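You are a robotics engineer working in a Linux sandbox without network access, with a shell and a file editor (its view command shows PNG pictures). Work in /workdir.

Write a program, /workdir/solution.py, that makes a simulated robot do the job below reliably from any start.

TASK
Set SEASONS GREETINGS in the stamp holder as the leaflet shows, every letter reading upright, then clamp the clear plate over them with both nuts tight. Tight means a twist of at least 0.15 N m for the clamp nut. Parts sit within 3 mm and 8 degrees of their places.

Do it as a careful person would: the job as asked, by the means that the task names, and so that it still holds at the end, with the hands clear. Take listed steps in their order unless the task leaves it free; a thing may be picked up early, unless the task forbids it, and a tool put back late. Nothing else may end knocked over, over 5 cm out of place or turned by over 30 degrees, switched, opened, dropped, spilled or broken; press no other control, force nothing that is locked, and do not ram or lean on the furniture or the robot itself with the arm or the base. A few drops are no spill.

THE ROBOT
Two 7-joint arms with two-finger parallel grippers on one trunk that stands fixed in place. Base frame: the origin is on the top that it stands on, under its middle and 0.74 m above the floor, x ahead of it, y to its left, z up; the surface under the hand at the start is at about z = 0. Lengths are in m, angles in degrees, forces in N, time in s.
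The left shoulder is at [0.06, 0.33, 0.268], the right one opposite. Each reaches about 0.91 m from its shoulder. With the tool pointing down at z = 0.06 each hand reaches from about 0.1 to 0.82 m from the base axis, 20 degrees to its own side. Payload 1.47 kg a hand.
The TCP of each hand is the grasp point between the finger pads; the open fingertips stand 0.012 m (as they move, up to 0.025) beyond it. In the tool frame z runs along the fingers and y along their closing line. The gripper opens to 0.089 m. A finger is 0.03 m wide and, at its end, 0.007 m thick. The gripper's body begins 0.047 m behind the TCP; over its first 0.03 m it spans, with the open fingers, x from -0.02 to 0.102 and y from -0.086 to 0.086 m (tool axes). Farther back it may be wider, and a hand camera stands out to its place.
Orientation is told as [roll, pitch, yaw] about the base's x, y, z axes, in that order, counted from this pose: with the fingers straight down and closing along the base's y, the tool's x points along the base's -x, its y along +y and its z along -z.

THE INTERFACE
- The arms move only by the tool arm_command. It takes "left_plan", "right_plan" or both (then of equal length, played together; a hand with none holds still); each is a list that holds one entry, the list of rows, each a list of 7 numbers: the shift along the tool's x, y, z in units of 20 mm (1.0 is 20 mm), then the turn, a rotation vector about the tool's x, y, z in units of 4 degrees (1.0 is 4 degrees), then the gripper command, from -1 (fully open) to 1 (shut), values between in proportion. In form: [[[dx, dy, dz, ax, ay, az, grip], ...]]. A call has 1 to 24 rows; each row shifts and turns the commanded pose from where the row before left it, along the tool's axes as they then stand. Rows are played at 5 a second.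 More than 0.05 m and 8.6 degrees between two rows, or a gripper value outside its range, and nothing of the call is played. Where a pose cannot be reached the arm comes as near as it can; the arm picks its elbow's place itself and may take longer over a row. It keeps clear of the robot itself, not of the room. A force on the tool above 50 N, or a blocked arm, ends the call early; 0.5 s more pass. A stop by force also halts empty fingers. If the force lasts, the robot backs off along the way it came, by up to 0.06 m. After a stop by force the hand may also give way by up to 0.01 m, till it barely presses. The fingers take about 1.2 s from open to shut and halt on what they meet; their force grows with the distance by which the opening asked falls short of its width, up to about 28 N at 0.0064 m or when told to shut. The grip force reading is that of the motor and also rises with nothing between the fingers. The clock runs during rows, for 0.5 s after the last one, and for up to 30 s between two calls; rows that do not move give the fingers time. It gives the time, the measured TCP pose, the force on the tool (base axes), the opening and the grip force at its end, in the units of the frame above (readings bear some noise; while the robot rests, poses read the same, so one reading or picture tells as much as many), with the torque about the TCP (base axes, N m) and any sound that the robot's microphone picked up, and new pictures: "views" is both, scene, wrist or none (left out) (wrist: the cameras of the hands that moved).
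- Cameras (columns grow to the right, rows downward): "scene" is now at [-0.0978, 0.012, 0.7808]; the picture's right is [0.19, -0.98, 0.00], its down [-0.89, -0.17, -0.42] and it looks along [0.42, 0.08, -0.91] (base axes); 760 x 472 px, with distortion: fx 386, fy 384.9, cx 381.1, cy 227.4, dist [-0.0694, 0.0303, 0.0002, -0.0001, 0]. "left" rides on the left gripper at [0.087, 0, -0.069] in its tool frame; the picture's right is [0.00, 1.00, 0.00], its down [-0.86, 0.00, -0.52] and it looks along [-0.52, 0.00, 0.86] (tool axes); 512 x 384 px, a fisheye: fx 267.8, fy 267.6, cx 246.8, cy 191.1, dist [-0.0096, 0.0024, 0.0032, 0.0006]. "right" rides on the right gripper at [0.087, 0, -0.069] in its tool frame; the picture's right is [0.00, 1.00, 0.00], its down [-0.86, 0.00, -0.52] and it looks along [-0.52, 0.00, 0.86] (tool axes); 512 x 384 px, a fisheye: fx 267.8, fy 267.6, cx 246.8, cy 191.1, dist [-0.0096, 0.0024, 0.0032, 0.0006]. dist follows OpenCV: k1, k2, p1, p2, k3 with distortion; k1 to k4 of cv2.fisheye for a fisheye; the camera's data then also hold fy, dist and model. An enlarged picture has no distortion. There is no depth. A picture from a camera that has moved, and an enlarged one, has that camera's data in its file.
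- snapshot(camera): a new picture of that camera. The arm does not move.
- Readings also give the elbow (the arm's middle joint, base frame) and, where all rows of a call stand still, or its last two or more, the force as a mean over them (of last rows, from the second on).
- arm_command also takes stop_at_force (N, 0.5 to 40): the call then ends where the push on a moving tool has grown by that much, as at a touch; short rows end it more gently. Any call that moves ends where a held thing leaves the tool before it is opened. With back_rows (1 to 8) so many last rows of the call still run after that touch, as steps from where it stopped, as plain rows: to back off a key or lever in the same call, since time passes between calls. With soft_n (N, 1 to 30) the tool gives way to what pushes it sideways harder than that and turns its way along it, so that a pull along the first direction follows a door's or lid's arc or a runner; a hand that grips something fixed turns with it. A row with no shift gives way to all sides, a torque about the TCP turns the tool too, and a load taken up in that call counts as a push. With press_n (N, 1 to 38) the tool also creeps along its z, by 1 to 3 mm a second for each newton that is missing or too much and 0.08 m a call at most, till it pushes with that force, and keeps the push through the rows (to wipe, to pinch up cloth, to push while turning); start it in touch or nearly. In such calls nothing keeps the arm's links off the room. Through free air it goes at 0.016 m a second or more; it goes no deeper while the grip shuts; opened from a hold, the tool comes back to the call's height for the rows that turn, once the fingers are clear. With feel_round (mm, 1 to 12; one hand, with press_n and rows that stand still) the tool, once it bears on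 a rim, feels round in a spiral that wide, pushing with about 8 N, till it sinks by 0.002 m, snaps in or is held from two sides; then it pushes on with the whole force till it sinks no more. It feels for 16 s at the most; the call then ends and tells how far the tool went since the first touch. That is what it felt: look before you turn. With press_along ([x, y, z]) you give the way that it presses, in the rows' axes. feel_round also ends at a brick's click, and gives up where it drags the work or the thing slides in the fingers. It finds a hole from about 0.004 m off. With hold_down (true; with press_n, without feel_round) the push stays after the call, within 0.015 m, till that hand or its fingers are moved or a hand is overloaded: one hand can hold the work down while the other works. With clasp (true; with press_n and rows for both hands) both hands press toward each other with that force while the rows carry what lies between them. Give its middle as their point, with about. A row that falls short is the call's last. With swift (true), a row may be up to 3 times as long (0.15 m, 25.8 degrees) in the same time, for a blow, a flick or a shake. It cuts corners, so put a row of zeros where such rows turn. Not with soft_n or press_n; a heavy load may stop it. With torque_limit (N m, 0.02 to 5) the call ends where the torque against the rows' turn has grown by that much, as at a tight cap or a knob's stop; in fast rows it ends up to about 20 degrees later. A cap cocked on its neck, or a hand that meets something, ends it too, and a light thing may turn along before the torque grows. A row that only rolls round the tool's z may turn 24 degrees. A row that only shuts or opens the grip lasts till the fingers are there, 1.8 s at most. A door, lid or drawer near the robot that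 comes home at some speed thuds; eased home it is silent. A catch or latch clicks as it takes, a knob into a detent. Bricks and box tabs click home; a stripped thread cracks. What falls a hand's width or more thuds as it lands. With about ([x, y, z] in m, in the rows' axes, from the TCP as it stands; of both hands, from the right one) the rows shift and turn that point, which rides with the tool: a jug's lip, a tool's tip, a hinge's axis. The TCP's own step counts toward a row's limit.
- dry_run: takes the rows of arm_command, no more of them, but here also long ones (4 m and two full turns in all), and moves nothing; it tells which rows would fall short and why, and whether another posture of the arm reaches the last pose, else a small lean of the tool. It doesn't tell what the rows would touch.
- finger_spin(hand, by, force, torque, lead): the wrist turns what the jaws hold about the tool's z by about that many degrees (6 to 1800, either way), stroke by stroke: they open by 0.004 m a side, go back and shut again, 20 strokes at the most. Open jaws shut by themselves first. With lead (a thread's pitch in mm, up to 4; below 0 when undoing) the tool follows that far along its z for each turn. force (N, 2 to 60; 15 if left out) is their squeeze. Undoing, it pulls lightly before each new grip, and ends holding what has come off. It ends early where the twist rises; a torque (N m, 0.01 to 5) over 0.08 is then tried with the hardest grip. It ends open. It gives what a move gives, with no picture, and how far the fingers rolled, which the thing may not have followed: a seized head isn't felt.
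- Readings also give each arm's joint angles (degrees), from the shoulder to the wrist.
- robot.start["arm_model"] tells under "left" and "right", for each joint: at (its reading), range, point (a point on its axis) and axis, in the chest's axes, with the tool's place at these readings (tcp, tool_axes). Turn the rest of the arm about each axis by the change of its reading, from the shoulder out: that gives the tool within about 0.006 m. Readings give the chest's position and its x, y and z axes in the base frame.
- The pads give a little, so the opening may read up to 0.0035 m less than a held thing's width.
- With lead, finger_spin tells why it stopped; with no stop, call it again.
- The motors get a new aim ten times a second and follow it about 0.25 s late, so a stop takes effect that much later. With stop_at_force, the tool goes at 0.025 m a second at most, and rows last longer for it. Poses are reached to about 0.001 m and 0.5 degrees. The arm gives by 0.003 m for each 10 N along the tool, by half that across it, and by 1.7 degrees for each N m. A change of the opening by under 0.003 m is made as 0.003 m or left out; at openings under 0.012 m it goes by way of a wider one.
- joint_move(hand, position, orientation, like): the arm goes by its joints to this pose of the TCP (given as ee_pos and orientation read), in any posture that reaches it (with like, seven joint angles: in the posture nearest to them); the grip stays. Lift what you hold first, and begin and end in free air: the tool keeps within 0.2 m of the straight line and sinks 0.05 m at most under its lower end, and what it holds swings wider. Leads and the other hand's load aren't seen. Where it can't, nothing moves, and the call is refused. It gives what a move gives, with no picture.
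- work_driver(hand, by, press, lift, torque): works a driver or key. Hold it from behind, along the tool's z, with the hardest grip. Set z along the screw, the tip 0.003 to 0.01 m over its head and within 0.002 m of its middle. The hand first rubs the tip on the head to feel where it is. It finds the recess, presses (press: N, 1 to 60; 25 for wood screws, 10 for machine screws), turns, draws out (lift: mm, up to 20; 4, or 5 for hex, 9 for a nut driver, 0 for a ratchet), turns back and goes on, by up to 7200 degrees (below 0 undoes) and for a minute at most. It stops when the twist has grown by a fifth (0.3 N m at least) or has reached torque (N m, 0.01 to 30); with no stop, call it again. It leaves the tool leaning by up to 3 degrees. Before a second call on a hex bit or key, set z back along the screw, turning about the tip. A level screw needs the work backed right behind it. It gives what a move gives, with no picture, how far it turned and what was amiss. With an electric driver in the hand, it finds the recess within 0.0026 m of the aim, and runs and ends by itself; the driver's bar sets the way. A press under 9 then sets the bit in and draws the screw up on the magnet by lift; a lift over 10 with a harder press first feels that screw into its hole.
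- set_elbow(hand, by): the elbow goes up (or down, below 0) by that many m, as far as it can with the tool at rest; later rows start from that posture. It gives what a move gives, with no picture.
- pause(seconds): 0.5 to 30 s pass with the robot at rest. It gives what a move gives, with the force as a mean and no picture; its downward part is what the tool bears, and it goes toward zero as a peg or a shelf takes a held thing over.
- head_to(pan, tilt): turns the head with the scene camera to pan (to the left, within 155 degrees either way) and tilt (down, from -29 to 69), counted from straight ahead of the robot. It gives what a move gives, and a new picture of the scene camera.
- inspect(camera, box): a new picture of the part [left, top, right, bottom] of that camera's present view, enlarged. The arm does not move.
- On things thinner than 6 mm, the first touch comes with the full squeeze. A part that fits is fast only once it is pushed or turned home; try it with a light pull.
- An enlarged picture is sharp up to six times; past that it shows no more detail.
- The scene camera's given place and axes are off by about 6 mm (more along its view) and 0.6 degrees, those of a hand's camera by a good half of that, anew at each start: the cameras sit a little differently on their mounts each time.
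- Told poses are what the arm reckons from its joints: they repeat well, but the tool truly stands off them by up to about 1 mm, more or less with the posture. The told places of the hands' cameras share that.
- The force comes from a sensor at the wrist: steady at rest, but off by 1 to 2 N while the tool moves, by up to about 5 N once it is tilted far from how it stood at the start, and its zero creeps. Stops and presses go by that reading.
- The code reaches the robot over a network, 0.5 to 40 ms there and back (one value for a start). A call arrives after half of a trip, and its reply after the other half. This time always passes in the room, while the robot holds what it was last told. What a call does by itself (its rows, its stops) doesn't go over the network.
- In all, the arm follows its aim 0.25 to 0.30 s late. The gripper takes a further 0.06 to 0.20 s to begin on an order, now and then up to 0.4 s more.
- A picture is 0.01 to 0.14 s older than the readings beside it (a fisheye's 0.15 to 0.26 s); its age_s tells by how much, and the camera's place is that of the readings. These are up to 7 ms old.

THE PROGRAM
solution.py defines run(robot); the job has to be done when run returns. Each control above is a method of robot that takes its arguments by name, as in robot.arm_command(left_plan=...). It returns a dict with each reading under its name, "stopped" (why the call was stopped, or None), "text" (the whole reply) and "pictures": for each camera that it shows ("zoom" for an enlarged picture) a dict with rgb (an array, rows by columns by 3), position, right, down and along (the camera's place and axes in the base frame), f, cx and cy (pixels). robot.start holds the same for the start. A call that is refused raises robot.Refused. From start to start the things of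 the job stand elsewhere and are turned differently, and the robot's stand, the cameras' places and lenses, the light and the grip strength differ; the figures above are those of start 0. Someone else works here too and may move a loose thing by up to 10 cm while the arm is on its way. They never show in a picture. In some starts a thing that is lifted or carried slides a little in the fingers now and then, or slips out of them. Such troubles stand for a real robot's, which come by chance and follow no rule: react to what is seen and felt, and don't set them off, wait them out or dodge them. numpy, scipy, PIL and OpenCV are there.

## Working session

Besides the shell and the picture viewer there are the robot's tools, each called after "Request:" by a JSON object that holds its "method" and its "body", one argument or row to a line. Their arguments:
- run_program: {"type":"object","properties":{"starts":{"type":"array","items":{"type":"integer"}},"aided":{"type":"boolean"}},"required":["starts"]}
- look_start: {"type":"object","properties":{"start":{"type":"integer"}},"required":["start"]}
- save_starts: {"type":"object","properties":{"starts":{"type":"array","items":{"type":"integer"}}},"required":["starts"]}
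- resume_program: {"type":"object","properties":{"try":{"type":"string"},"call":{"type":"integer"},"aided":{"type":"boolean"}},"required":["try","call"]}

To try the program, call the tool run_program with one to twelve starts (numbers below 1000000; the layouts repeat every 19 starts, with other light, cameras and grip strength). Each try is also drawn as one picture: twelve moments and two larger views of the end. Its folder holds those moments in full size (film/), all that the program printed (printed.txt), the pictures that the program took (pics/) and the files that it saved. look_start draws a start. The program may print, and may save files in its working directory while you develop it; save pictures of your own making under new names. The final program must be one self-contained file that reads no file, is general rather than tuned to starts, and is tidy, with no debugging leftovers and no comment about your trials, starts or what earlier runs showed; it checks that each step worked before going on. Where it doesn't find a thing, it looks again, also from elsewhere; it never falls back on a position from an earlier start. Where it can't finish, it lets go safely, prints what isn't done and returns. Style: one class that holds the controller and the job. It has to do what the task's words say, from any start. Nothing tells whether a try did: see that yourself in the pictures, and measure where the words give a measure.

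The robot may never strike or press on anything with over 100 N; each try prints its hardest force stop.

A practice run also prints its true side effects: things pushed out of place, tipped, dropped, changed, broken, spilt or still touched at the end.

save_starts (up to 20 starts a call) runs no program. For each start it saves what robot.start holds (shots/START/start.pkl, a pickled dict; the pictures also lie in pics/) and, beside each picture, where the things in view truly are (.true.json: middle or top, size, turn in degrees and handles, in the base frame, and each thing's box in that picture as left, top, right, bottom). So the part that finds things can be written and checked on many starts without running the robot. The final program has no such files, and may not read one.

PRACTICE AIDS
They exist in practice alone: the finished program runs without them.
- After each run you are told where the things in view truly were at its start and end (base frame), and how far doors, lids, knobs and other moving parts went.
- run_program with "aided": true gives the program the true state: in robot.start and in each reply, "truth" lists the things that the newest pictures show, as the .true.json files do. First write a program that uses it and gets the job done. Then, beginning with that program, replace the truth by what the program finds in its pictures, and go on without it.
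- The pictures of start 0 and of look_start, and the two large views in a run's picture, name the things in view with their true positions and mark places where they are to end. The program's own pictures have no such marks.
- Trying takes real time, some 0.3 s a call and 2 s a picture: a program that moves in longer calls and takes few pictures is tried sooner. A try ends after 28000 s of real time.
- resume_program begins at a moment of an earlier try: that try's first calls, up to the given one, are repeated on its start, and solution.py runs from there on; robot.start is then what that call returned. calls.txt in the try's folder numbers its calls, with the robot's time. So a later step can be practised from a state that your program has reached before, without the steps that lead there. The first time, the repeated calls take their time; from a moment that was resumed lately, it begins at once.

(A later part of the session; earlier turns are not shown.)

```bash
cd /workdir && ls && wc -l src/*.py && cat src/e_arm.py
```

```text
dev
pics
runs
scratch
shots
solution.py
src
start0
   21 src/a_head.py
  219 src/b_geometry.py
  229 src/c_things.py
  171 src/d_pictures.py
  334 src/d_search.py
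  128 src/e_arm.py
  173 src/f_robot.py
  142 src/g_survey.py
  132 src/h_plan.py
  168 src/i_handle.py
  138 src/j_job.py
 1855 total
# ---------------------------------------------------------------------------------- kinematics

def arm_geometry(model, reading):
    """An arm's joints and tool in the base frame, at the joint readings that its model is told for."""
    chest = from_axes(reading["chest position"], reading["chest axes"])
    tool = from_axes(model["tcp"], model["tool_axes"])
    return SimpleNamespace(points=moved(chest, np.multiply(model["point"], 1000)),
                           axes=unit(np.array(model["axis"]) @ chest[:3, :3].T), tool=chest @ tool,
                           at=np.array(model["at"]), limits=np.array(model["range"]).T)


def forward(arm, angles):
    """For each row of joint angles: the tool's pose, and a point on and the axis of every joint."""
    motion = np.tile(np.eye(4), (len(angles), 1, 1))
    points, axes = [], []
    for point, axis, turns in zip(arm.points, arm.axes, np.radians(angles - arm.at).T):
        points.append(motion[:, :3, :3] @ point + motion[:, :3, 3])
        axes.append(motion[:, :3, :3] @ axis)
        step = np.tile(np.eye(4), (len(angles), 1, 1))
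        step[:, :3, :3] = Rotation.from_rotvec(turns[:, None] * axis).as_matrix()
        step[:, :3, 3] = point - step[:, :3, :3] @ point
        motion = motion @ step
    return motion @ arm.tool, np.stack(points, axis=1), np.stack(axes, axis=1)


def solve(arm, poses):
    """Joint angles with the elbow straight up for each pose, and how far they are from the limits."""
    out = poses[:, :3, 3] - 250 * poses[:, :3, 2] - arm.points[0]
    bearing = np.degrees(np.arctan2(out[:, 1], out[:, 0]))
    yaw = np.degrees(np.arctan2(-poses[:, 0, 1], poses[:, 1, 1]))
    sense = np.sign(arm.axes[0, 2])
    angles = np.tile([0.0, -10, 0, 125, 0, 60, 0], (len(poses), 1))
    angles[:, 0], angles[:, 6] = sense * bearing, sense * (bearing - yaw) - 180
    free = [0, 1, 3, 4, 5, 6]
    for _ in range(30):
        tools, points, axes = forward(arm, angles)
        turn = np.radians(rotation_vector(poses @ inverse(tools)))
        error = np.hstack([(poses - tools)[:, :3, 3] / 300, turn])
        miss = np.linalg.norm(error, axis=1)
        if miss.max() < 1e-3:
            break
        sway = np.concatenate([np.cross(axes, tools[:, None, :3, 3] - points) / 300, axes], axis=2)[:, free]
        step = np.degrees(np.linalg.solve(sway @ sway.transpose(0, 2, 1) + 1e-3 * np.eye(6),
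                                          sway @ error[..., None])[..., 0])
        angles[:, free] += step * 20 / np.maximum(np.abs(step).max(axis=1, keepdims=True), 20)
    angles[:, 6] = (angles[:, 6] + 180) % 360 - 180
    slack = np.minimum(angles - arm.limits[0], arm.limits[1] - angles).min(axis=1)
    slack = np.minimum.reduce([slack, angles[:, 3] - 35, angles[:, 5] - 12, 110 - np.abs(angles[:, 4])])
    return angles, np.where(miss < 5e-3, slack, -100)


def arm_solids(arm, angles, carried):
    """For each row of joint angles: boxes round the elbow, forearm and wrist, and those the tool carries."""
    tools, points, axes = forward(arm, angles)
    elbow, wrist, outward = points[:, 3], points[:, 5], axes[:, 3] * np.sign(arm.points[0, 1])
    forearm = axes[:, 4] * np.sum((elbow - wrist) * axes[:, 4], axis=1, keepdims=True)
    middles = np.stack([points[:, 2], elbow - 30 * outward, elbow + 70 * outward,
                        wrist + 0.67 * forearm, wrist + 0.33 * forearm, wrist, points[:, 6]], axis=1)
    cubes = np.array([np.diag([half, half, half, 1.0]) for half in (55, 55, 70, 62, 58, 55, 48)])
    return np.concatenate([placed(np.tile(cubes, (len(angles), 1, 1, 1)), middles),
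                           tools[:, None] @ carried], axis=1)


def arm_room(arm, angles, carried, obstacles, most):
    """For each row of joint angles: how much room the arm's links have, and how much its tool."""
    solids = arm_solids(arm, angles, carried)
    return np.array([clearance(solids[:, :-len(carried)], obstacles, most),
                     clearance(solids[:, -len(carried):], np.vstack([obstacles, SHOULDER_SOLIDS]), most)])


def path_is_free(arm, stops, carried, obstacles, margin):
    """Does the arm keep that distance, or what it has at either end, while its joints turn from stop to stop?"""
    path = np.vstack([np.linspace(start, end, 2 + int(np.abs(end - start).max() / 1.5))
                      for start, end in zip(stops, stops[1:])])
    return all(room.min() >= min(room[0], room[-1]) - 2 for room in arm_room(arm, path, carried, obstacles, margin))


def routes(start, end, haven):
    """Lists of poses that lead from start to end, the shortest first."""
    yield [end]
    for height in (30, 70, 150):
        yield [raised(between(start, end, 0.5), height), end]
        yield [raised(start, height), raised(end, height), end]
    for height, shift in itertools.product((0, 60), ((0, 0), (-60, 0), (60, 0), (0, 70), (0, -70))):
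        aside = frame((*shift, height))
        yield [aside @ start, aside @ end, end]
        yield [aside @ start, haven, aside @ end, end]
    yield [haven, end]


def grip_merit(tools, widths, obstacles):
    """How good these tool poses are to grip or let go at: upright and with room to spare is best."""
    room = np.full(len(tools), -1.0)
    for width in np.unique(widths):
        chosen = (widths == width) & (tilt(tools) > 110)
        room[chosen] = clearance(tools[chosen, None] @ gripper_solids(width, PLAY), obstacles, 4)
    lean = 180 - tilt(tools)
    return np.where(room > 1.2, 0.12 * room - 0.03 * np.sqrt(lean) - 0.012 * np.maximum(lean - 45, 0), -np.inf)


def skewed(part, turn):
    """A part's grips, turned about the plumb line through its middle: the pads then meet its edges."""
    kind = KINDS[part.kind]
    middle = frame(np.mean(kind.marks, axis=0))
    poses = middle @ frame(turn=turn * part.pose[2, :3]) @ inverse(middle) @ kind.grips.poses
    return changed(kind.grips, poses=poses, widths=kind.grips.widths + abs(turn) / 8)


def promising_pairs(table, merit, goals, floors, count=9000):
    """Pairs of a grip and a goal that would do on a bare mat: the best of each family of grips in turn."""
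    on_mat = np.array([raised(goal, MAT_TOP - floor) for goal, floor in zip(goals, floors)])
    _, firsts, attitudes = np.unique(on_mat[:, 2].round(2) + 0.0, axis=0, return_index=True, return_inverse=True)
    grips, tried = map(np.ravel, np.meshgrid(np.flatnonzero(np.isfinite(merit)), np.arange(len(firsts))))
    merit = merit[grips] + grip_merit(on_mat[firsts[tried]] @ table.poses[grips], table.widths[grips],
                                      boxes((-999, 999, -999, 999, -50, MAT_TOP)))
    families = table.families[grips]
    order = np.lexsort((-merit, families))
    order = order[np.isfinite(merit[order])]
    rank = np.arange(len(order)) - np.searchsorted(families[order], families[order])
    order = order[np.lexsort((-merit[order], rank))][:count * len(firsts) // len(goals)]
    pairs, chosen = np.nonzero(tried[order, None] == attitudes.ravel())
    return grips[order[pairs]], goals[chosen]


def other_hand(hand):
    return HANDS[1 - HANDS.index(hand)]
```

```bash
cd /workdir && cat src/f_robot.py && cat dev/p6.py
```

```text
# ------------------------------------------------------------------------------------- the job

ATTEMPTS = 20


class Mishap(Exception):
    """A step did not work out."""


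class NoWay(Mishap):
    """A hand can't get to a pose."""


class StampJob:
    """Drives the robot and does the job."""

    def __init__(self, robot):
        self.robot = robot
        self.reading = dict(robot.start)
        self.lenses = robot.start["pictures"]
        self.arms = {hand: arm_geometry(robot.start["arm_model"][hand], robot.start) for hand in HANDS}
        self.aims = {hand: self.tool(hand) for hand in HANDS}
        self.openings = {hand: self.width(hand) for hand in HANDS}
        self.mounts = dict.fromkeys(self.lenses, np.eye(4))
        self.jig = self.leaflet = None
        self.parts = []
        self.held = None
        self.prepared = self.clamped = self.stalled = False
        self.failed_grips = []
        self.doubted_points = []
        self.lying_spots = []

    # ---- readings

    def call(self, control, **arguments):
        try:
            reply = getattr(self.robot, control)(**arguments)
        except self.robot.Refused as refusal:
            raise Mishap(f"{control} was refused: {refusal}") from None
        self.reading.update(reply)
        return reply

    def tool(self, hand):
        pose = frame(np.multiply(self.reading[hand + "_ee_pos"], 1000))
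        pose[:3, :3] = Rotation.from_euler("xyz", self.reading[hand + "_orientation"], degrees=True).as_matrix()
        return pose @ TOOL_DOWN

    def joints(self, hand):
        return np.array(self.reading[hand + "_joint angles"])

    def width(self, hand):
        return 1000 * self.reading[hand + "_gripper_width"]

    # ---- what is in the way

    def furniture(self):
        if self.leaflet is None:
            return np.vstack([TRUNK_SOLIDS, UNSEEN_ROOM])
        return np.vstack([TRUNK_SOLIDS, self.jig @ JIG_SOLIDS, self.jig @ ROOM_SOLIDS,
                          self.leaflet @ LEAFLET_SOLIDS])

    def obstacles(self, apart_from=None):
        return np.vstack([self.furniture()] + [solids_of(part) for part in self.parts if part is not apart_from])

    def carried(self, hand):
        """The gripper and what it holds, in the tool's frame."""
        solids = gripper_solids(self.width(hand))
        if self.held is not None and self.held.hand == hand:
            solids = np.vstack([solids, inverse(self.held.grip) @ KINDS[self.held.part.kind].solids])
        return solids

    # ---- moves

    def play(self, hand, rows, **options):
        """Play rows of shifts and turns; tells whether they ran to their end."""
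        grip = float(np.clip(1 - 2 * self.openings[hand] / WIDEST, -1, 1))
        rows = [[*(np.asarray(row, float) / (20, 20, 20, 4, 4, 4)).tolist(), grip] for row in rows]
        return all(not self.call("arm_command", **{hand + "_plan": [rows[start:start + 24]]}, **options)["stopped"]
                   for start in range(0, len(rows), 24))

    def glide(self, hand, target, step=15, **options):
        """Go straight to a pose and come to rest; tells whether the hand got there."""
        way = inverse(placed(self.tool(hand), self.aims[hand][:3, 3])) @ target
        count = max(1, math.ceil(np.linalg.norm(way[:3, 3]) / step), math.ceil(angle(way, np.eye(4)) / 5))
        turn = rotation_vector(way) / count
        rows = [np.r_[way[:3, 3] @ frame(turn=done * turn)[:3, :3] / count, turn] for done in range(count)]
        free = self.play(hand, rows + [STILL], **options)
        self.aims[hand] = target if free and distance(self.tool(hand), target) < 1.5 else self.tool(hand)
        return free and distance(self.tool(hand), target) < 4 and angle(self.tool(hand), target) < 4

    def rise(self, hand, height):
        """Go straight up, as far as the trunk leaves room."""
        tool, steps = self.tool(hand), np.arange(0, height + 1, 5)
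        room = clearance(np.array([raised(tool, step) @ self.carried(hand) for step in steps]), BODY_SOLIDS, 15)
        self.glide(hand, raised(tool, steps[np.logical_and.accumulate(room > room[0] - 2)][-1]))

    def spin(self, hand, by, **options):
        """Turn the nut between the fingers down its stud; gives how far they rolled till the twist rose."""
        reply = self.call("finger_spin", hand=hand, by=float(by), force=15, lead=PITCH, **options)
        self.aims[hand], self.openings[hand] = self.tool(hand), self.width(hand)
        if reply["stopped"] and not any(word in reply["stopped"] for word in ("twist", "too hard")):
            raise Mishap(f"a nut could not be turned: {reply['stopped']}")
        return reply["fingers rolled"]

    def set_fingers(self, hand, opening):
        self.openings[hand] = opening
        self.play(hand, [STILL])

    def swing(self, hand, pose, like):
        """Go to a pose by the joints; tells whether the robot took the order."""
        orientation = Rotation.from_matrix((pose @ TOOL_DOWN)[:3, :3]).as_euler("xyz", degrees=True)
        try:
            stopped = self.call("joint_move", hand=hand, position=(pose[:3, 3] / 1000).tolist(),
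                                orientation=orientation.tolist(), like=like.tolist())["stopped"]
        except Mishap:
            return False
        self.aims[hand] = self.tool(hand) if stopped else pose
        if stopped:
            raise Mishap(f"the {hand} hand was stopped on its way")
        return True

    def travel(self, hand, target):
        """Go to a pose on the first of several routes that is free."""
        arm, other = self.arms[hand], other_hand(hand)
        obstacles = np.vstack([self.obstacles(self.held and self.held.part),
                               arm_solids(self.arms[other], self.joints(other)[None], self.carried(other))[0]])
        refusals = 0
        for margin, route in itertools.product((32, 14, 8), routes(self.tool(hand), target, PARKED[hand])):
            angles, slack = solve(arm, np.array(route))
            stops = [self.joints(hand), *angles]
            if slack.min() > 0 and path_is_free(arm, stops, self.carried(hand), obstacles, margin):
                if all(self.swing(hand, pose, like) for pose, like in zip(route, angles)):
                    return
                refusals += 1
                if refusals == 5:
                    break
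        raise NoWay(f"the {hand} hand has no free way")

    def park(self, hand):
        if distance(self.tool(hand), PARKED[hand]) > 10 or angle(self.tool(hand), PARKED[hand]) > 10:
            self.travel(hand, PARKED[hand])

    def reach(self, hand, target, descent=0):
        """Park the other hand and bring this one to rest at a pose, at last straight down by the descent."""
        self.park(other_hand(hand))
        if distance(self.tool(hand), target) > 10 or angle(self.tool(hand), target) > 10:
            self.travel(hand, raised(target, descent))
        if not self.glide(hand, target):
            raise Mishap(f"the {hand} hand was stopped on its way")

    # ---- pictures

    def look(self, camera, points, half, apart_from=None):
        """An enlarged view that shows this much to each side of a point, or of several."""
        lens = self.lenses[camera]
        pose = (self.tool(camera) @ HAND_CAMERA if camera in HANDS else camera_pose(lens)) @ self.mounts[camera]
        sides = np.array([(1, 0, 0), (-1, 0, 0), (0, 1, 0), (0, -1, 0)]) * (1, 1 if camera in HANDS else 0.62, 0)
        local = (moved(inverse(pose), points).reshape(-1, 1, 3) + half * sides).reshape(-1, 3)
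        off_axis = np.hypot(local[:, 0], local[:, 1]) + 1e-9
        spread = np.arctan2(off_axis, local[:, 2]) / off_axis if camera in HANDS else 1 / local[:, 2]
        pixels = local[:, :2] * spread[:, None] * lens["f"] + (lens["cx"], lens["cy"])
        size = np.array(lens["rgb"].shape[1::-1])
        box = np.r_[np.clip(pixels.min(axis=0), 0, size - 30), np.clip(pixels.max(axis=0), 30, size)]
        picture = self.call("inspect", camera=camera, box=np.round(box).astype(int).tolist())["pictures"]["zoom"]
        blockers = [NO_SOLIDS]
        if camera in HANDS:
            blockers += [self.tool(camera) @ grown(gripper_solids(self.width(camera))[:4], 0.3)]
        if self.prepared:
            blockers += [grown(self.jig @ FLOORS[1:], -3), grown(self.leaflet @ LEAFLET_SOLIDS, -3)]
            blockers += [solids_of(part) for part in self.parts if part.kind == "peg" and part is not apart_from]
        return SimpleNamespace(image=picture["rgb"].astype(np.float32), pose=pose, jig=self.jig,
                               f=picture["f"], centre=np.array([picture["cx"], picture["cy"]]),
                               blockers=np.vstack(blockers))
exec(open('/workdir/dev/off.py').read())
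np.set_printoptions(precision=0)
for d in sorted(glob.glob('shots/*/start.pkl'),key=lambda s:int(s.split('/')[1])):
    class R: start=pickle.load(open(d,'rb'))
    n=int(d.split('/')[1]); job=StampJob(R); stops=[job.joints('right')]; q={h:job.joints(h) for h in HANDS}; T={h:job.tool(h) for h in HANDS}
    def swing(hand,pose,like):
        job.reading[hand+'_joint angles']=like
        if hand=='right': stops.append(like)
        return True
    job.swing=swing
    try:
        for h in HANDS: job.park(h)
        path=np.vstack([np.linspace(a,b,40) for a,b in zip(stops,stops[1:])]); y=np.array([corners_of(x)[...,1].min() for x in arm_solids(job.arms['right'],path,gripper_solids(89))])
        r='%d %.0f %.0f'%(len(stops)-1,y[0],y.min())
    except NoWay as e: r=str(e)
    odd=any(q[h][0]<0 or q[h][6]>0 or q[h][2]>15 or q[h][2]<-55 for h in HANDS)
    if odd or 'way' in r or n>=1040: print(n,n%19,r,q['left'],q['right'],T['left'][:3,3],T['right'][:3,3],'ODD' if odd else '')
```

```bash
cd /workdir && cat src/c_things.py
```

```text
# ---------------------------------------------------------------------------------- the things

# The letters' outlines in tenths of a mm, to the right and up from the middle of a peg's face.
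OUTLINES = {
    "A": "-13,51 -49,-51 -29,-51 -19,-25 19,-25 29,-51 49,-51 13,51; 0,35 14,-9 -14,-9",
    "E": "-40,51 -40,-51 43,-51 43,-35 -19,-35 -19,-8 36,-8 36,8 -19,8 -19,35 40,35 40,51",
    "G": "20,51 -7,53 -22,48 -39,36 -49,10 -49,-9 -38,-36 -20,-50 -3,-53 21,-52 51,-35 51,2 7,2 "
         "7,-13 32,-13 32,-29 9,-37 -7,-36 -25,-19 -28,-5 -27,13 -14,32 11,36 30,21 49,27 37,44",
    "I": "-11,51 -11,-51 11,-51 11,51",
    "N": "-43,51 -43,-51 -24,-51 -24,27 18,-51 43,-51 43,51 24,51 24,-27 -18,51",
    "O": "0,53 -22,49 -41,35 -51,10 -51,-10 -41,-35 -22,-49 0,-53 22,-49 41,-35 51,-10 51,10 41,35 "
         "22,49; -9,36 9,36 25,23 30,0 25,-23 9,-36 -9,-36 -25,-23 -30,0 -25,23",
    "R": "-44,51 -44,-51 -23,-51 -23,-12 3,-12 27,-51 50,-51 23,-8 35,-2 44,12 44,29 33,46 17,51; "
         "-23,35 8,35 22,28 23,14 10,4 -23,4",
    "S": "-24,49 -40,34 -41,20 -33,4 -23,-1 18,-12 23,-20 22,-30 13,-36 -7,-37 -18,-33 -26,-23 "
         "-45,-26 -33,-46 -13,-53 12,-53 33,-46 43,-29 43,-15 39,-6 24,5 -15,16 -20,21 -20,29 "
         "-11,37 4,38 16,33 21,24 40,27 34,43 15,52 -7,53",
    "T": "-43,51 -43,35 -11,35 -11,-51 11,-51 11,35 43,35 43,51",
}
GLYPHS = {letter: [np.array([pair.split(",") for pair in loop.split()], float)[:, ::-1] * (0.1012, -0.1012)
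                   for loop in text.split(";")] for letter, text in OUTLINES.items()}

# The jig's frame lies on the table under the holder's middle, with x away from the robot.
MAT_TOP, RACK_TOP, HOLDER_TOP = 10.0, 27.0, 32.0
PEG_SEAT, PLATE_SEAT, NUT_SEAT = 40.0, 53.0, 61.0
SOCKETS = [(letter, x, 10 * (len(word) - 1) - 20 * index)
           for word, x in (("SEASONS", 21), ("GREETINGS", -21)) for index, letter in enumerate(word)]
ROW_ENDS = np.array([[(x, side * (y + beyond), HOLDER_TOP) for x, y in ((21, 60), (-21, 80)) for side in (1, -1)]
                     for beyond in (0, 20)])
STUDS, STUD_TOP = (110, -110), 62.0
PITCH = 1.0
FULL_TWIST, TEST_TWIST = 0.26, 0.2      # N m: what a nut is tightened with, and what it then has to withstand
PLATE_REST = (-110, 0, 22)
RACK_HOLES = [(x, side * y) for x in (-45, 10, 65) for y in (177, 225, 273) for side in (1, -1)][:-2]
RACK_SPOTS = [(x, side * y, RACK_TOP) for x in (-17.5, 37.5) for y in (201, 249) for side in (1, -1)]
MAT_SPOTS = [(x, y, MAT_TOP) for x in range(-135, 100, 10) for y in range(-295, 296, 10)]
FLOORS = boxes(
    (-700, 400, -700, 900, -50, 0),                                         # table
    (-160, 120, -320, 320, 0, MAT_TOP),                                     # mat
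    (-42, 42, -129, 129, 0, HOLDER_TOP),                                    # holder
    *[(-58, 78, side * 161, side * 288, 0, RACK_TOP) for side in (1, -1)])  # racks
RAILS = boxes(*[(-136, -84, side * 75, side * 83, 0, 17) for side in (1, -1)])
CORNER_STOPS = boxes(*[(i * 18, i * 42, j * 105, j * 129, MAT_TOP, 23) for i in (1, -1) for j in (1, -1)])
JIG_SOLIDS = np.vstack([FLOORS, RAILS, boxes(*[(-3, 3, y - 3, y + 3, 0, STUD_TOP) for y in STUDS])])
ROOM_SOLIDS = boxes(
    (350, 400, -700, 900, 0, 1200),                                         # back wall
    (-700, 400, -640, -590, 0, 1200),                                       # right wall
    (30, 350, 500, 900, 0, 120))                                            # tub
HOLDER_SHAPE = (np.vstack([square_edges(x, y, 5.75, 5.75, HOLDER_TOP - 0.9, 4) for _, x, y in SOCKETS]
                          + [square_edges(0, 0, 37, 124, HOLDER_TOP, 6)]), ())

# The leaflet's frame lies in the middle of its lower edge, with z out of the page and x up it.
LEAFLET_LEAN = frame(turn=(0, -58, 0))
LEAFLET_SOLIDS = boxes((-30, 300, -215, 215, -170, 0))
LEAFLET_SHAPE = (square_edges(150, 0, 150, 214, 0, 8), ())

# A peg's frame lies in the middle of its head, with z out of the letter and x up the letter.
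# A nut's frame lies in the middle of its knurl, with z away from its collar.
# The plate's frame lies in the middle of its upper face.
PEG_SOLIDS = boxes((-8.04, 8.04, -8.04, 8.04, -7.8, 8.04), (-5.5, 5.5, -5.5, 5.5, -25, -7),
                   (-4.7, 4.7, -4.7, 4.7, -27, -24))
PEG_SHAPE = (np.vstack([box_edges(solid, 2, radius) for solid, radius in zip(PEG_SOLIDS, (0.6, 0.3, 0.1))]),
             grown(PEG_SOLIDS, -0.35))
LETTER_SHAPES = {letter: (np.vstack([PEG_SHAPE[0]] + [loop_edges(loop, 8.04, 1.5) for loop in loops]),
                          PEG_SHAPE[1]) for letter, loops in GLYPHS.items()}
NUT_SOLIDS = boxes((-12.4, 12.4, -5, 5, -5, 5), (-5, 5, -12.4, 12.4, -5, 5), (-9.5, 9.5, -9.5, 9.5, -5, 5),
                   (-6.5, 6.5, -6.5, 6.5, -8, -5))
NUT_SHAPE = (np.vstack([ring_edges((0, 0, 5), 11.8, 36, 1, True), ring_edges((0, 0, 5), 3.3, 14),
                        ring_edges((0, 0, -5), 11.8, 36, -1, True), ring_edges((0, 0, -8), 3.3, 14, -1),
                        ring_edges((0, 0, -8), 8, 24, -1, True), side_edges((0, 0, -4), 12.3, 8, 2)]),
             octagon(0, 0, 10.5, -4.6, 4.6))
PLATE_SOLIDS = boxes((-8.85, 8.85, -54.9, 54.9, 0.2, 21.6), (-31, 31, -124, 124, -5, 0))
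HANDLE_SHAPE = (box_edges(PLATE_SOLIDS[0], 3, 2.5, smooth=1), grown(PLATE_SOLIDS[:1], -1.2))
PLATE_SHAPE = (np.vstack([HANDLE_SHAPE[0], square_edges(0, 0, 30.7, 124.2, -0.5, 8)]
                         + [ring_edges((0, y, -0.5), 3.8, 24) for y in STUDS]), HANDLE_SHAPE[1])


# ------------------------------------------------------------------------------------ the grip

HANDS = ("left", "right")
FINGERTIP, FINGER_HALF, WIDEST = 24.5, 15.0, 89.0
TOOL_DOWN = frame(turn=(0, 180, 0))
HAND_CAMERA = frame((87, 0, -69), (0, -31.2, 0)) @ frame(turn=(0, 0, 90))
PARKED = {"left": frame((300, 380, 440), (0, 0, 180)) @ TOOL_DOWN,
          "right": frame((300, -350, 440), (0, 0, 180)) @ TOOL_DOWN}
STILL = (0, 0, 0, 0, 0, 0)
PLAY = 10           # how much wider than a part the fingers open
STANDOFF = 45       # how far the hand stays back to look at a part
TRUNK_SOLIDS = np.vstack([
    boxes((-58, 58, -58, 58, 0, 65), (-95, 78, -32, 32, 70, 115), (-95, 20, -40, 40, 0, 800)),    # mast
    *[octagon(60, y, radius, 0, top) for y in (330, -330) for radius, top in ((66, 14), (52, 215))]])  # columns
SHOULDER_SOLIDS = boxes(*[(-60, 120, side * 185, side * 395, 215, 380) for side in (1, -1)])
BODY_SOLIDS = np.vstack([TRUNK_SOLIDS, SHOULDER_SOLIDS])
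# Till the room is known, a wall is taken to stand close beside the parked right arm.
UNSEEN_ROOM = boxes((-700, 900, -900, 900, -50, 0), (-700, 900, -900, -480, 0, 1200))


def gripper_solids(width, play=0):
    """The fingers as they open by the play, their links, the body and the camera, in the tool's frame."""
    inner = (width + play) / 2
    fingers = [(-half, half, side * width / 2, side * (inner + thickness), back, front) for side in (1, -1)
               for half, thickness, back, front in ((15.5, 7, -16, FINGERTIP), (12, 13, -30, 17))]
    return boxes(*fingers, (-15, 15, -inner - 56, inner + 56, -75, -20), (-26, 26, -58, 58, -80, -44),
                 (-43, 43, -58, 58, -190, -75), (-62, -30, -30, 30, -126, -78),
                 (30, 114, -20, 20, -190, -62))


def grip_table(faces, leans, shifts, depths, avoided=NO_SOLIDS):
    """Ways to hold a part: the tool's pose on it, its width, and how well the pads cover it.

    Each face pair is told by a pose between them with y across, its distance, and its half sizes.
    The fingers keep out of the avoided boxes.
    """
    rows = []
    ticks = np.array([(x, 0, z) for x in np.linspace(-0.9, 0.9, 7) for z in np.linspace(-0.9, 0.9, 7)])
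    spots = np.array(list(itertools.product(shifts, depths)), float)
    offsets = np.array([frame((shift, 0, depth - FINGERTIP)) for shift, depth in spots])
    for family, ((middle, width, half), lean) in enumerate(itertools.product(faces, leans)):
        turn = frame(turn=(0, lean, 0)) @ TOOL_DOWN
        face, tools = moved(inverse(turn), ticks * half), middle @ turn @ offsets
        rooms = clearance(tools[:, None] @ gripper_solids(width), avoided, 1)
        for (shift, depth), tool, room in zip(spots, tools, rooms):
            covered = np.mean((np.abs(face[:, 0] - shift) < FINGER_HALF - 1) & (face[:, 2] < depth - 0.5))
            if covered > 0.3 and room > 0:
                rows.append((tool, width, covered - 0.01 * abs(shift) - 0.015 * max(depth - 4, 0), family))
    return SimpleNamespace(**dict(zip(("poses", "widths", "holds", "families"), map(np.array, zip(*rows)))))


ALL_ROUND = np.arange(-180, 180, 7.5)
HEAD_FACES = [(frame(turn=(0, 0, way)), 16.0, (8, 0, 8)) for way in (0, 90, 180, 270)]
STEM_FACES = [(frame((0, 0, -20), (0, 0, way)), 11.0, (5.5, 0, 7)) for way in (0, 90, 180, 270)]
END_FACES = [(frame((0, 0, -9.5), (way, 0, 0)), 35.0, (5, 0, 5)) for way in (90, -90)]
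PEG_SPOTS = (-12, -9, -6, 0, 6, 9, 12), (0.5, 2, 4, 6, 9)
NUT_FACES = [(frame(turn=(0, 0, way)), 24.5, (5, 0, 5)) for way in range(0, 360, 15)]
FLAT_FACES = [(frame((0, 0, -1.5), (way, 0, 0)), 13.0, (7, 0, 7)) for way in (90, -90)]
NUT_SPOTS = (-12.5, -11, -8, -4, 0, 4, 8, 11, 12.5), (1, 2, 3.5, 5.5)
HANDLE_FACES = [(frame(turn=(0, 0, way)) @ frame((0, 0, 11)), 18.0, (14, 0, 10)) for way in (90, 270)]
OVER_PLATE = raised(PLATE_SOLIDS[1:], 2.7)

# What is known of each kind of part:
#   foot        the height of its frame when it stands upright
#   lying       poses from which it comes to lie on its side or upside down
#   turns       the turns about its z that leave its body the same
#   entry       how far it sinks into its place
#   caught      how high over its seat it is when its place surely holds it
#   leeway      the shift and turn within which it counts as being in its place
#   push        the force in N that it is lowered with
#   marks       points that a close picture of it has to show
#   inside      points that have its own colour from any side
#   seats       where the jig may hold it
#   lookout     where, counted from over its place, it is best seen in the fingers
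#   grips       all ways to hold it; fine_grips are those that are good for setting it in its place
KINDS = {
    "peg": SimpleNamespace(
        solids=PEG_SOLIDS, shape=PEG_SHAPE, foot=27.0, turns=range(0, 360, 90),
        lying=[frame((9, 0, 8), (0, 90, 0)), frame((0, 0, 8), (0, 180, 0))],
        entry=HOLDER_TOP + 27 - PEG_SEAT, caught=14.0, leeway=(2.5, 8), push=7,
        marks=[(0, 0, -9)], lookout=(0, 0, 0),
        inside=np.array(list(itertools.product((-3, 3), (-3, 3), (-4, -9, -14, -18, -22)))),
        seats=[(x, y, PEG_SEAT) for _, x, y in SOCKETS] + [(x, y, 41) for x, y in RACK_HOLES],
        grips=grip_table(HEAD_FACES + STEM_FACES + END_FACES, ALL_ROUND, *PEG_SPOTS,
                         boxes((-7.7, 7.7, -7.7, 7.7, -9.5, 7.7))),
        fine_grips=grip_table(HEAD_FACES, (-15, -7.5, 0, 7.5, 15), *PEG_SPOTS)),
    "nut": SimpleNamespace(
        solids=NUT_SOLIDS, shape=NUT_SHAPE, foot=8.0, turns=range(0, 360, 15),
        lying=[frame((5, 0, 12.4), (0, 90, 0)), frame((5, 0, 13.3), (0, 105, 0)), frame((0, 0, 5), (0, 180, 0))],
        entry=STUD_TOP + 8 - NUT_SEAT, caught=7.6, leeway=(10, 20), push=3,
        marks=[(0, 0, 0)], lookout=(0, 0, 0),
        inside=ring_edges((0, 0, 0), 9, 20)[:, :3],
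        seats=[(0, y, NUT_SEAT) for y in STUDS],
        grips=grip_table(NUT_FACES + FLAT_FACES, ALL_ROUND, *NUT_SPOTS),
        fine_grips=grip_table(NUT_FACES, (0,), (0,), (3, 5.5))),
    "plate": SimpleNamespace(
        solids=PLATE_SOLIDS, shape=PLATE_SHAPE,
        entry=STUD_TOP + 5 - PLATE_SEAT, caught=9.0, leeway=(3.5, 8), push=7,
        marks=[(0, 90, 0), (0, -90, 0)], lookout=(-70, 0, 0),
        inside=np.array(list(itertools.product((-4, 4), range(-48, 49, 6), (12,)))),
        grips=grip_table(HANDLE_FACES, np.arange(-45, 46, 7.5), (0,), (-3, 0, 3, 6.5), OVER_PLATE),
        fine_grips=grip_table([(pose @ frame((-15, 0, 0)), *rest) for pose, *rest in HANDLE_FACES],
                              (0, 7.5, 15), (0,), (3, 6.5), OVER_PLATE)),
}


def new_part(kind, pose, letter=None):
    return SimpleNamespace(kind=kind, pose=pose, letter=letter, fixed=False)


def shape_of(part):
    return LETTER_SHAPES.get(part.letter, KINDS[part.kind].shape)


def middle_of(part):
    return moved(part.pose, KINDS[part.kind].marks).mean(axis=0)


def solids_of(part):
    return part.pose @ KINDS[part.kind].solids


def opaque_solids(kind):
    return PLATE_SOLIDS[:1] if kind == "plate" else KINDS[kind].solids[:3]


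def corners_of(solids):
    cube = np.array([(*corner, 1) for corner in itertools.product((-1, 1), repeat=3)])
    return (cube @ solids.transpose(0, 2, 1))[..., :3]


# Where the parts belong in the jig's frame, in the leaflet's order.
LETTER_PLACES = [new_part("peg", frame((x, y, PEG_SEAT)), letter) for letter, x, y in SOCKETS]
PLATE_PLACE = new_part("plate", frame((0, 0, PLATE_SEAT)))
NUT_PLACES = [new_part("nut", frame((0, y, NUT_SEAT))) for y in STUDS]
PLACES = [*LETTER_PLACES, PLATE_PLACE, *NUT_PLACES]


def right_turns(place):
    """The turns about z that leave a part looking the same."""
    if place.kind == "nut":
        return range(0, 360, 15)
    return (0, 180) if place.letter in (None, "I", "N", "O") else (0,)


def floor_under(jig, points):
    """The height of the table, mat, holder or rack under each point."""
    local = moved(inverse(jig), points)[..., None, :2]
    inside = np.all(np.abs(local - FLOORS[:, :2, 3]) < FLOORS[:, (0, 1), (0, 1)], axis=-1)
    return np.max(inside * (FLOORS[:, 2, 2] + FLOORS[:, 2, 3]), axis=-1)
```

```bash
cd /workdir && cat src/g_survey.py src/j_job.py
```

```text
    # ---- getting to know the table

    def prepare(self):
        """Find the holder and the leaflet, and use the holder to calibrate the cameras."""
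        for hand in HANDS:
            self.park(hand)
        for pan, down in ((0, 62), (15, 55), (-15, 55), (0, 69)):
            self.lenses = {**self.lenses, **self.call("head_to", pan=pan, tilt=down)["pictures"]}
            wide = self.look("scene", np.array([370, 0, 0]), 400)
            seen = find_holder(wide, brown_bars(wide, HOLDER_TOP, 248))
            if seen is not None:
                break
        else:
            raise Mishap("the holder is not in sight")
        self.jig = levelled(placed(seen, along_sight(wide, seen[:3, 3], 0)))
        self.note_leaflet(wide)
        self.mounts = dict.fromkeys(self.lenses, np.eye(4))
        self.jig = self.calibrate_hand("left")
        second = self.calibrate_hand("right")
        if distance(self.jig, second) > 3:
            raise Mishap("the hands' cameras do not agree on where the holder is")
        self.jig = between(self.jig, second, 0.5)
        self.park_both()
        view = self.look("scene", moved(self.jig, (0, 0, HOLDER_TOP)), 190)
        seen = find_holder(view, [self.jig])
        if seen is None:
            raise Mishap("the head camera has lost the holder")
        mount, _ = calibrate([view], HOLDER_SHAPE, [seen], self.jig, (5, 5, 8, 0.6, 0.6, 0.6), (0.01,) * 6)
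        self.mounts["scene"] = self.mounts["scene"] @ mount
        self.note_leaflet(self.look("scene", np.array([370, 0, 0]), 400))
        self.prepared = True

    def park_both(self):
        for hand in sorted(HANDS, key=lambda hand: self.tool(hand)[2, 3]):
            self.park(hand)

    def note_leaflet(self, view):
        self.leaflet = find_leaflet(view, self.jig)
        if self.leaflet is None:
            raise Mishap("the leaflet is not in sight")

    def calibrate_hand(self, hand):
        """Find how a hand's camera sits on it; gives the jig's pose as that hand sees it."""
        self.set_fingers(hand, 16 + PLAY)
        views, seen = [], []
        for yaw, shift in itertools.product((90, -90), (-70, 20)):
            self.reach(hand, self.jig @ frame((0, 0, 170), (0, 0, yaw)) @ TOOL_DOWN @ frame((shift, 0, 0)))
            views.append(self.look(hand, moved(self.jig, (0, 0, HOLDER_TOP)), 125))
            seen.append(find_holder(views[-1], [self.jig]))
        if any(pose is None for pose in seen):
            raise Mishap(f"the {hand} camera does not show the holder")
        mount, jig = calibrate(views, HOLDER_SHAPE, seen, self.jig, (5, 5, 5, 0.6, 0.6, 0.6),
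                               (20, 20, 0.01, 0.01, 0.01, 3))
        self.mounts[hand] = self.mounts[hand] @ mount
        return jig

    def missing(self, kind):
        return sum(place.kind == kind for place in PLACES) - sum(part.kind == kind for part in self.parts)

    def occupant(self, place):
        """The part that sits in a place the right way, or None; a nut may be anywhere on its stud."""
        goal = self.jig @ place.pose
        turns = (0, 180) if place.letter == "S" else right_turns(place)
        shift, turn = KINDS[place.kind].leeway
        for part in self.parts:
            if ((part.kind, part.letter) == (place.kind, place.letter) and distance(part.pose, goal) < shift
                    and min(angle(part.pose, pose) for pose in turned_about(goal, turns)) < turn):
                return part
        return None

    def note(self, view, part):
        """Add a part that a view shows, unless it is known already."""
        if part.kind != "plate":
            part.pose = rested(view, part, 60)
        rivals = [other for other in self.parts if other.kind == part.kind]
        if self.missing(part.kind) and all(distance(part.pose, other.pose) > 11 for other in rivals):
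            self.parts.append(part)

    def doubt(self, pose):
        return 0.1 * sum(np.linalg.norm(pose[:2, 3] - point[:2]) < 20 for point in self.doubted_points)

    def note_parts(self, views):
        """Add the parts that these views show clearly; gives the likely ones that they show less well."""
        found = [(support - self.doubt(part.pose), view, part) for view in views
                 for finder in (find_standing_pegs, find_nuts, find_plates) for support, part in finder(view)]
        for support, view, part in sorted(found, key=lambda entry: -entry[0]):
            if support > 0.5:
                self.note(view, part)
        tried, corners = [], None
        while self.missing("peg") and len(tried) < 30:
            if corners is None:
                known = [part.pose @ opaque_solids(part.kind) for part in self.parts]
                known = grown(np.vstack(known + [self.jig @ RAILS, self.jig @ CORNER_STOPS]), 1)
                corners = sorted(((strength, index, point, rest) for index, rest in
                                  enumerate(without(view, known) for view in views)
                                  for strength, point in wooden_corners(rest)), key=lambda entry: entry[0])
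            if not corners:
                break
            _, index, point, rest = corners.pop()
            if not any(index == other and np.linalg.norm(point - spot) < 8 for other, spot in tried):
                tried.append((index, point))
                pose, support = find_fallen_peg(rest, point)
                found.append((support - self.doubt(pose), rest, new_part("peg", pose)))
                if found[-1][0] > 0.8:
                    self.note(*found[-1][1:])
                    corners = None
        return found

    def batches_of_views(self):
        """Views of the mat, of the table round it and, if the job has stalled, into the head's blind spots."""
        rows, columns = (130, 315, 500), (-320, 0, 320)
        for xs, ys in ((rows, columns), ((0, 680), columns), (rows, (-570, 600))):
            yield [self.look("scene", np.array([x, y, MAT_TOP]), 190) for x in xs for y in ys]
        for hand, side in zip(HANDS, (1, -1)) if self.stalled else ():
            views = []
            for x, y, yaw in ((230, 60, 180), (290, 230, 180), (300, 380, 180), (420, 270, 0), (420, 90, 0)):
                tool = frame((x, side * y, 210), (0, 0, yaw + side * 20)) @ TOOL_DOWN
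                try:
                    self.reach(hand, tool)
                except Mishap:
                    continue
                views.append(self.look(hand, moved(tool, (-60, 0, 190)), 130))
            yield views

    def survey(self):
        """Find the loose parts, looking farther afield while some are missing."""
        self.parts = [part for part in self.parts if part.fixed]
        self.park_both()
        found = []
        for views in self.batches_of_views():
            found += self.note_parts(views)
            if not any(map(self.missing, KINDS)):
                break
        if all(map(self.occupant, LETTER_PLACES)):
            # The head camera can't tell the plate from the holder under it: a hand has to look there.
            on_holder = raised(self.jig @ PLATE_PLACE.pose, 5)
            found.append((0.45 - self.doubt(on_holder), None, new_part("plate", on_holder)))
        for support, view, part in sorted(found, key=lambda entry: -entry[0]):
            if support > 0.6 or (self.stalled and support + self.doubt(part.pose) > 0.35):
                self.note(view, part)
        self.stalled = True
    # ---- the steps of the job

    def fill(self, place):
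        """Bring a fitting part into a place, by as many moves as it takes."""
        measured = []
        for _ in range(24):
            part = self.occupant(place)
            if part is not None:
                part.fixed = True
                return
            plan = self.plan_for(place)
            if plan is None:
                unseen = [part for part in self.fitting(place) if not any(part is other for other in measured)]
                if not unseen:
                    break
                self.examine(unseen[0])
                measured.append(unseen[0])
                continue
            looks = sum(part is plan.part for part in measured)
            tool, lookout = self.tool(plan.hand), plan.part.pose @ plan.grip @ frame((0, 0, -STANDOFF))
            if not (looks and distance(tool, lookout) < 20 and angle(tool, lookout) < 20):
                with contextlib.suppress(NoWay), self.trying(plan.hand, plan.part.pose @ plan.grip):
                    self.stand_over(plan)
                    if looks < 3:
                        self.measure(plan.hand, plan.part)
                    measured.append(plan.part)
                continue
            measured.clear()
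            self.pick(plan)
            self.put(plan)
        self.failed_grips.clear()
        raise Mishap(f"no {place.letter or place.kind} could be brought to its place")

    def check_letters(self):
        """Read all letters in the holder once more, from close by where the head camera leaves a doubt."""
        self.park_both()
        view = self.look("scene", moved(self.jig, (0, 0, PEG_SEAT)), 130)
        for place in LETTER_PLACES:
            part = self.occupant(place)
            letter, pose, score = read_letter(view, raised(part.pose, 8), LETTERS_SQUARE, 8)
            if letter == part.letter and score > 0.75 and (letter in "INOS" or angle(pose, part.pose) < 45):
                continue
            part.fixed = False
            self.examine(part)
            if self.occupant(place) is None:
                raise Mishap(f"the {place.letter} is no longer in its place")
            part.fixed = True

    def tighten(self, place):
        """Try a nut with the test twist, then turn it on; tells whether it was tight already."""
        nut = self.occupant(place)
        plan = self.plan(nut, [nut.pose], KINDS["nut"].fine_grips)
        if plan is None:
            self.failed_grips.clear()
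            raise Mishap("a nut can't be reached")
        with self.trying(plan.hand, nut.pose @ plan.grip):
            self.stand_over(plan)
            nut.fixed = False
            self.measure(plan.hand, nut)
            if self.occupant(place) is None:
                raise Mishap("a nut is not on its stud")
            nut.fixed = True
            self.approach(plan)
        self.set_fingers(plan.hand, 0)
        self.play(plan.hand, [(0, 0, 0, 0, 0, 3)] * 8, torque_limit=TEST_TWIST)
        was_tight = "torque" in (self.reading["stopped"] or "") and nut.pose[2, 3] < NUT_SEAT + 2.5
        self.spin(plan.hand, 180 + np.clip(nut.pose[2, 3] - NUT_SEAT - 1, 0, 4) * 360 / PITCH, torque=FULL_TWIST)
        self.let_go(plan.hand, plan.width)
        return was_tight

    def clamp(self):
        """Tighten the nuts by turns, so that the plate stays level, till both are found tight."""
        before = False
        for place in NUT_PLACES * 7:
            was_tight = self.tighten(place)
            if before and was_tight:
                self.clamped = True
                return
            before = was_tight
        raise Mishap("the nuts do not get tight")

    def work(self):
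        """Do whatever is left of the job."""
        if not self.prepared:
            self.prepare()
        self.survey()
        if self.occupant(PLATE_PLACE) is None:
            for place in LETTER_PLACES:
                self.fill(place)
            self.check_letters()
        for place in (PLATE_PLACE, *NUT_PLACES):
            self.fill(place)
        if not self.clamped:
            self.clamp()
        self.park_both()

    def put_back(self):
        """Lower the held part to where it was taken from or, with no way there, straight down."""
        hand, origin = self.held.hand, self.held.origin
        try:
            if distance(self.tool(hand), origin) > 10:
                self.rise(hand, 40)
                self.reach(hand, raised(origin, 25), 30)
        except Mishap:
            origin = raised(self.tool(hand), -self.tool(hand)[2, 3])
        self.glide(hand, origin, step=2, stop_at_force=4)

    def recover(self):
        """Put back what is held and draw the fingers out of the work."""
        with contextlib.suppress(Mishap):
            if self.holds():
                self.put_back()
        with contextlib.suppress(Mishap):
            if self.held is not None:
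                self.let_go(self.held.hand, self.held.width)
            for hand in HANDS:
                if self.tool(hand)[2, 3] < 110:
                    self.glide(hand, self.tool(hand) @ frame((0, 0, -STANDOFF)))

    def undone(self):
        steps = [f"set the {place.letter or place.kind}" for place in PLACES
                 if not self.prepared or self.occupant(place) is None]
        return steps if self.clamped else steps + ["tighten the nuts"]

    def run(self):
        for _ in range(ATTEMPTS):
            try:
                self.work()
                print("The letters are set and the plate is clamped.")
                return
            except (Mishap, ValueError, cv2.error) as mishap:
                print("Trouble:", mishap)
                self.recover()
        print("Not done:", ", ".join(self.undone()) or "draw the hands back")


def run(robot):
    StampJob(robot).run()
```

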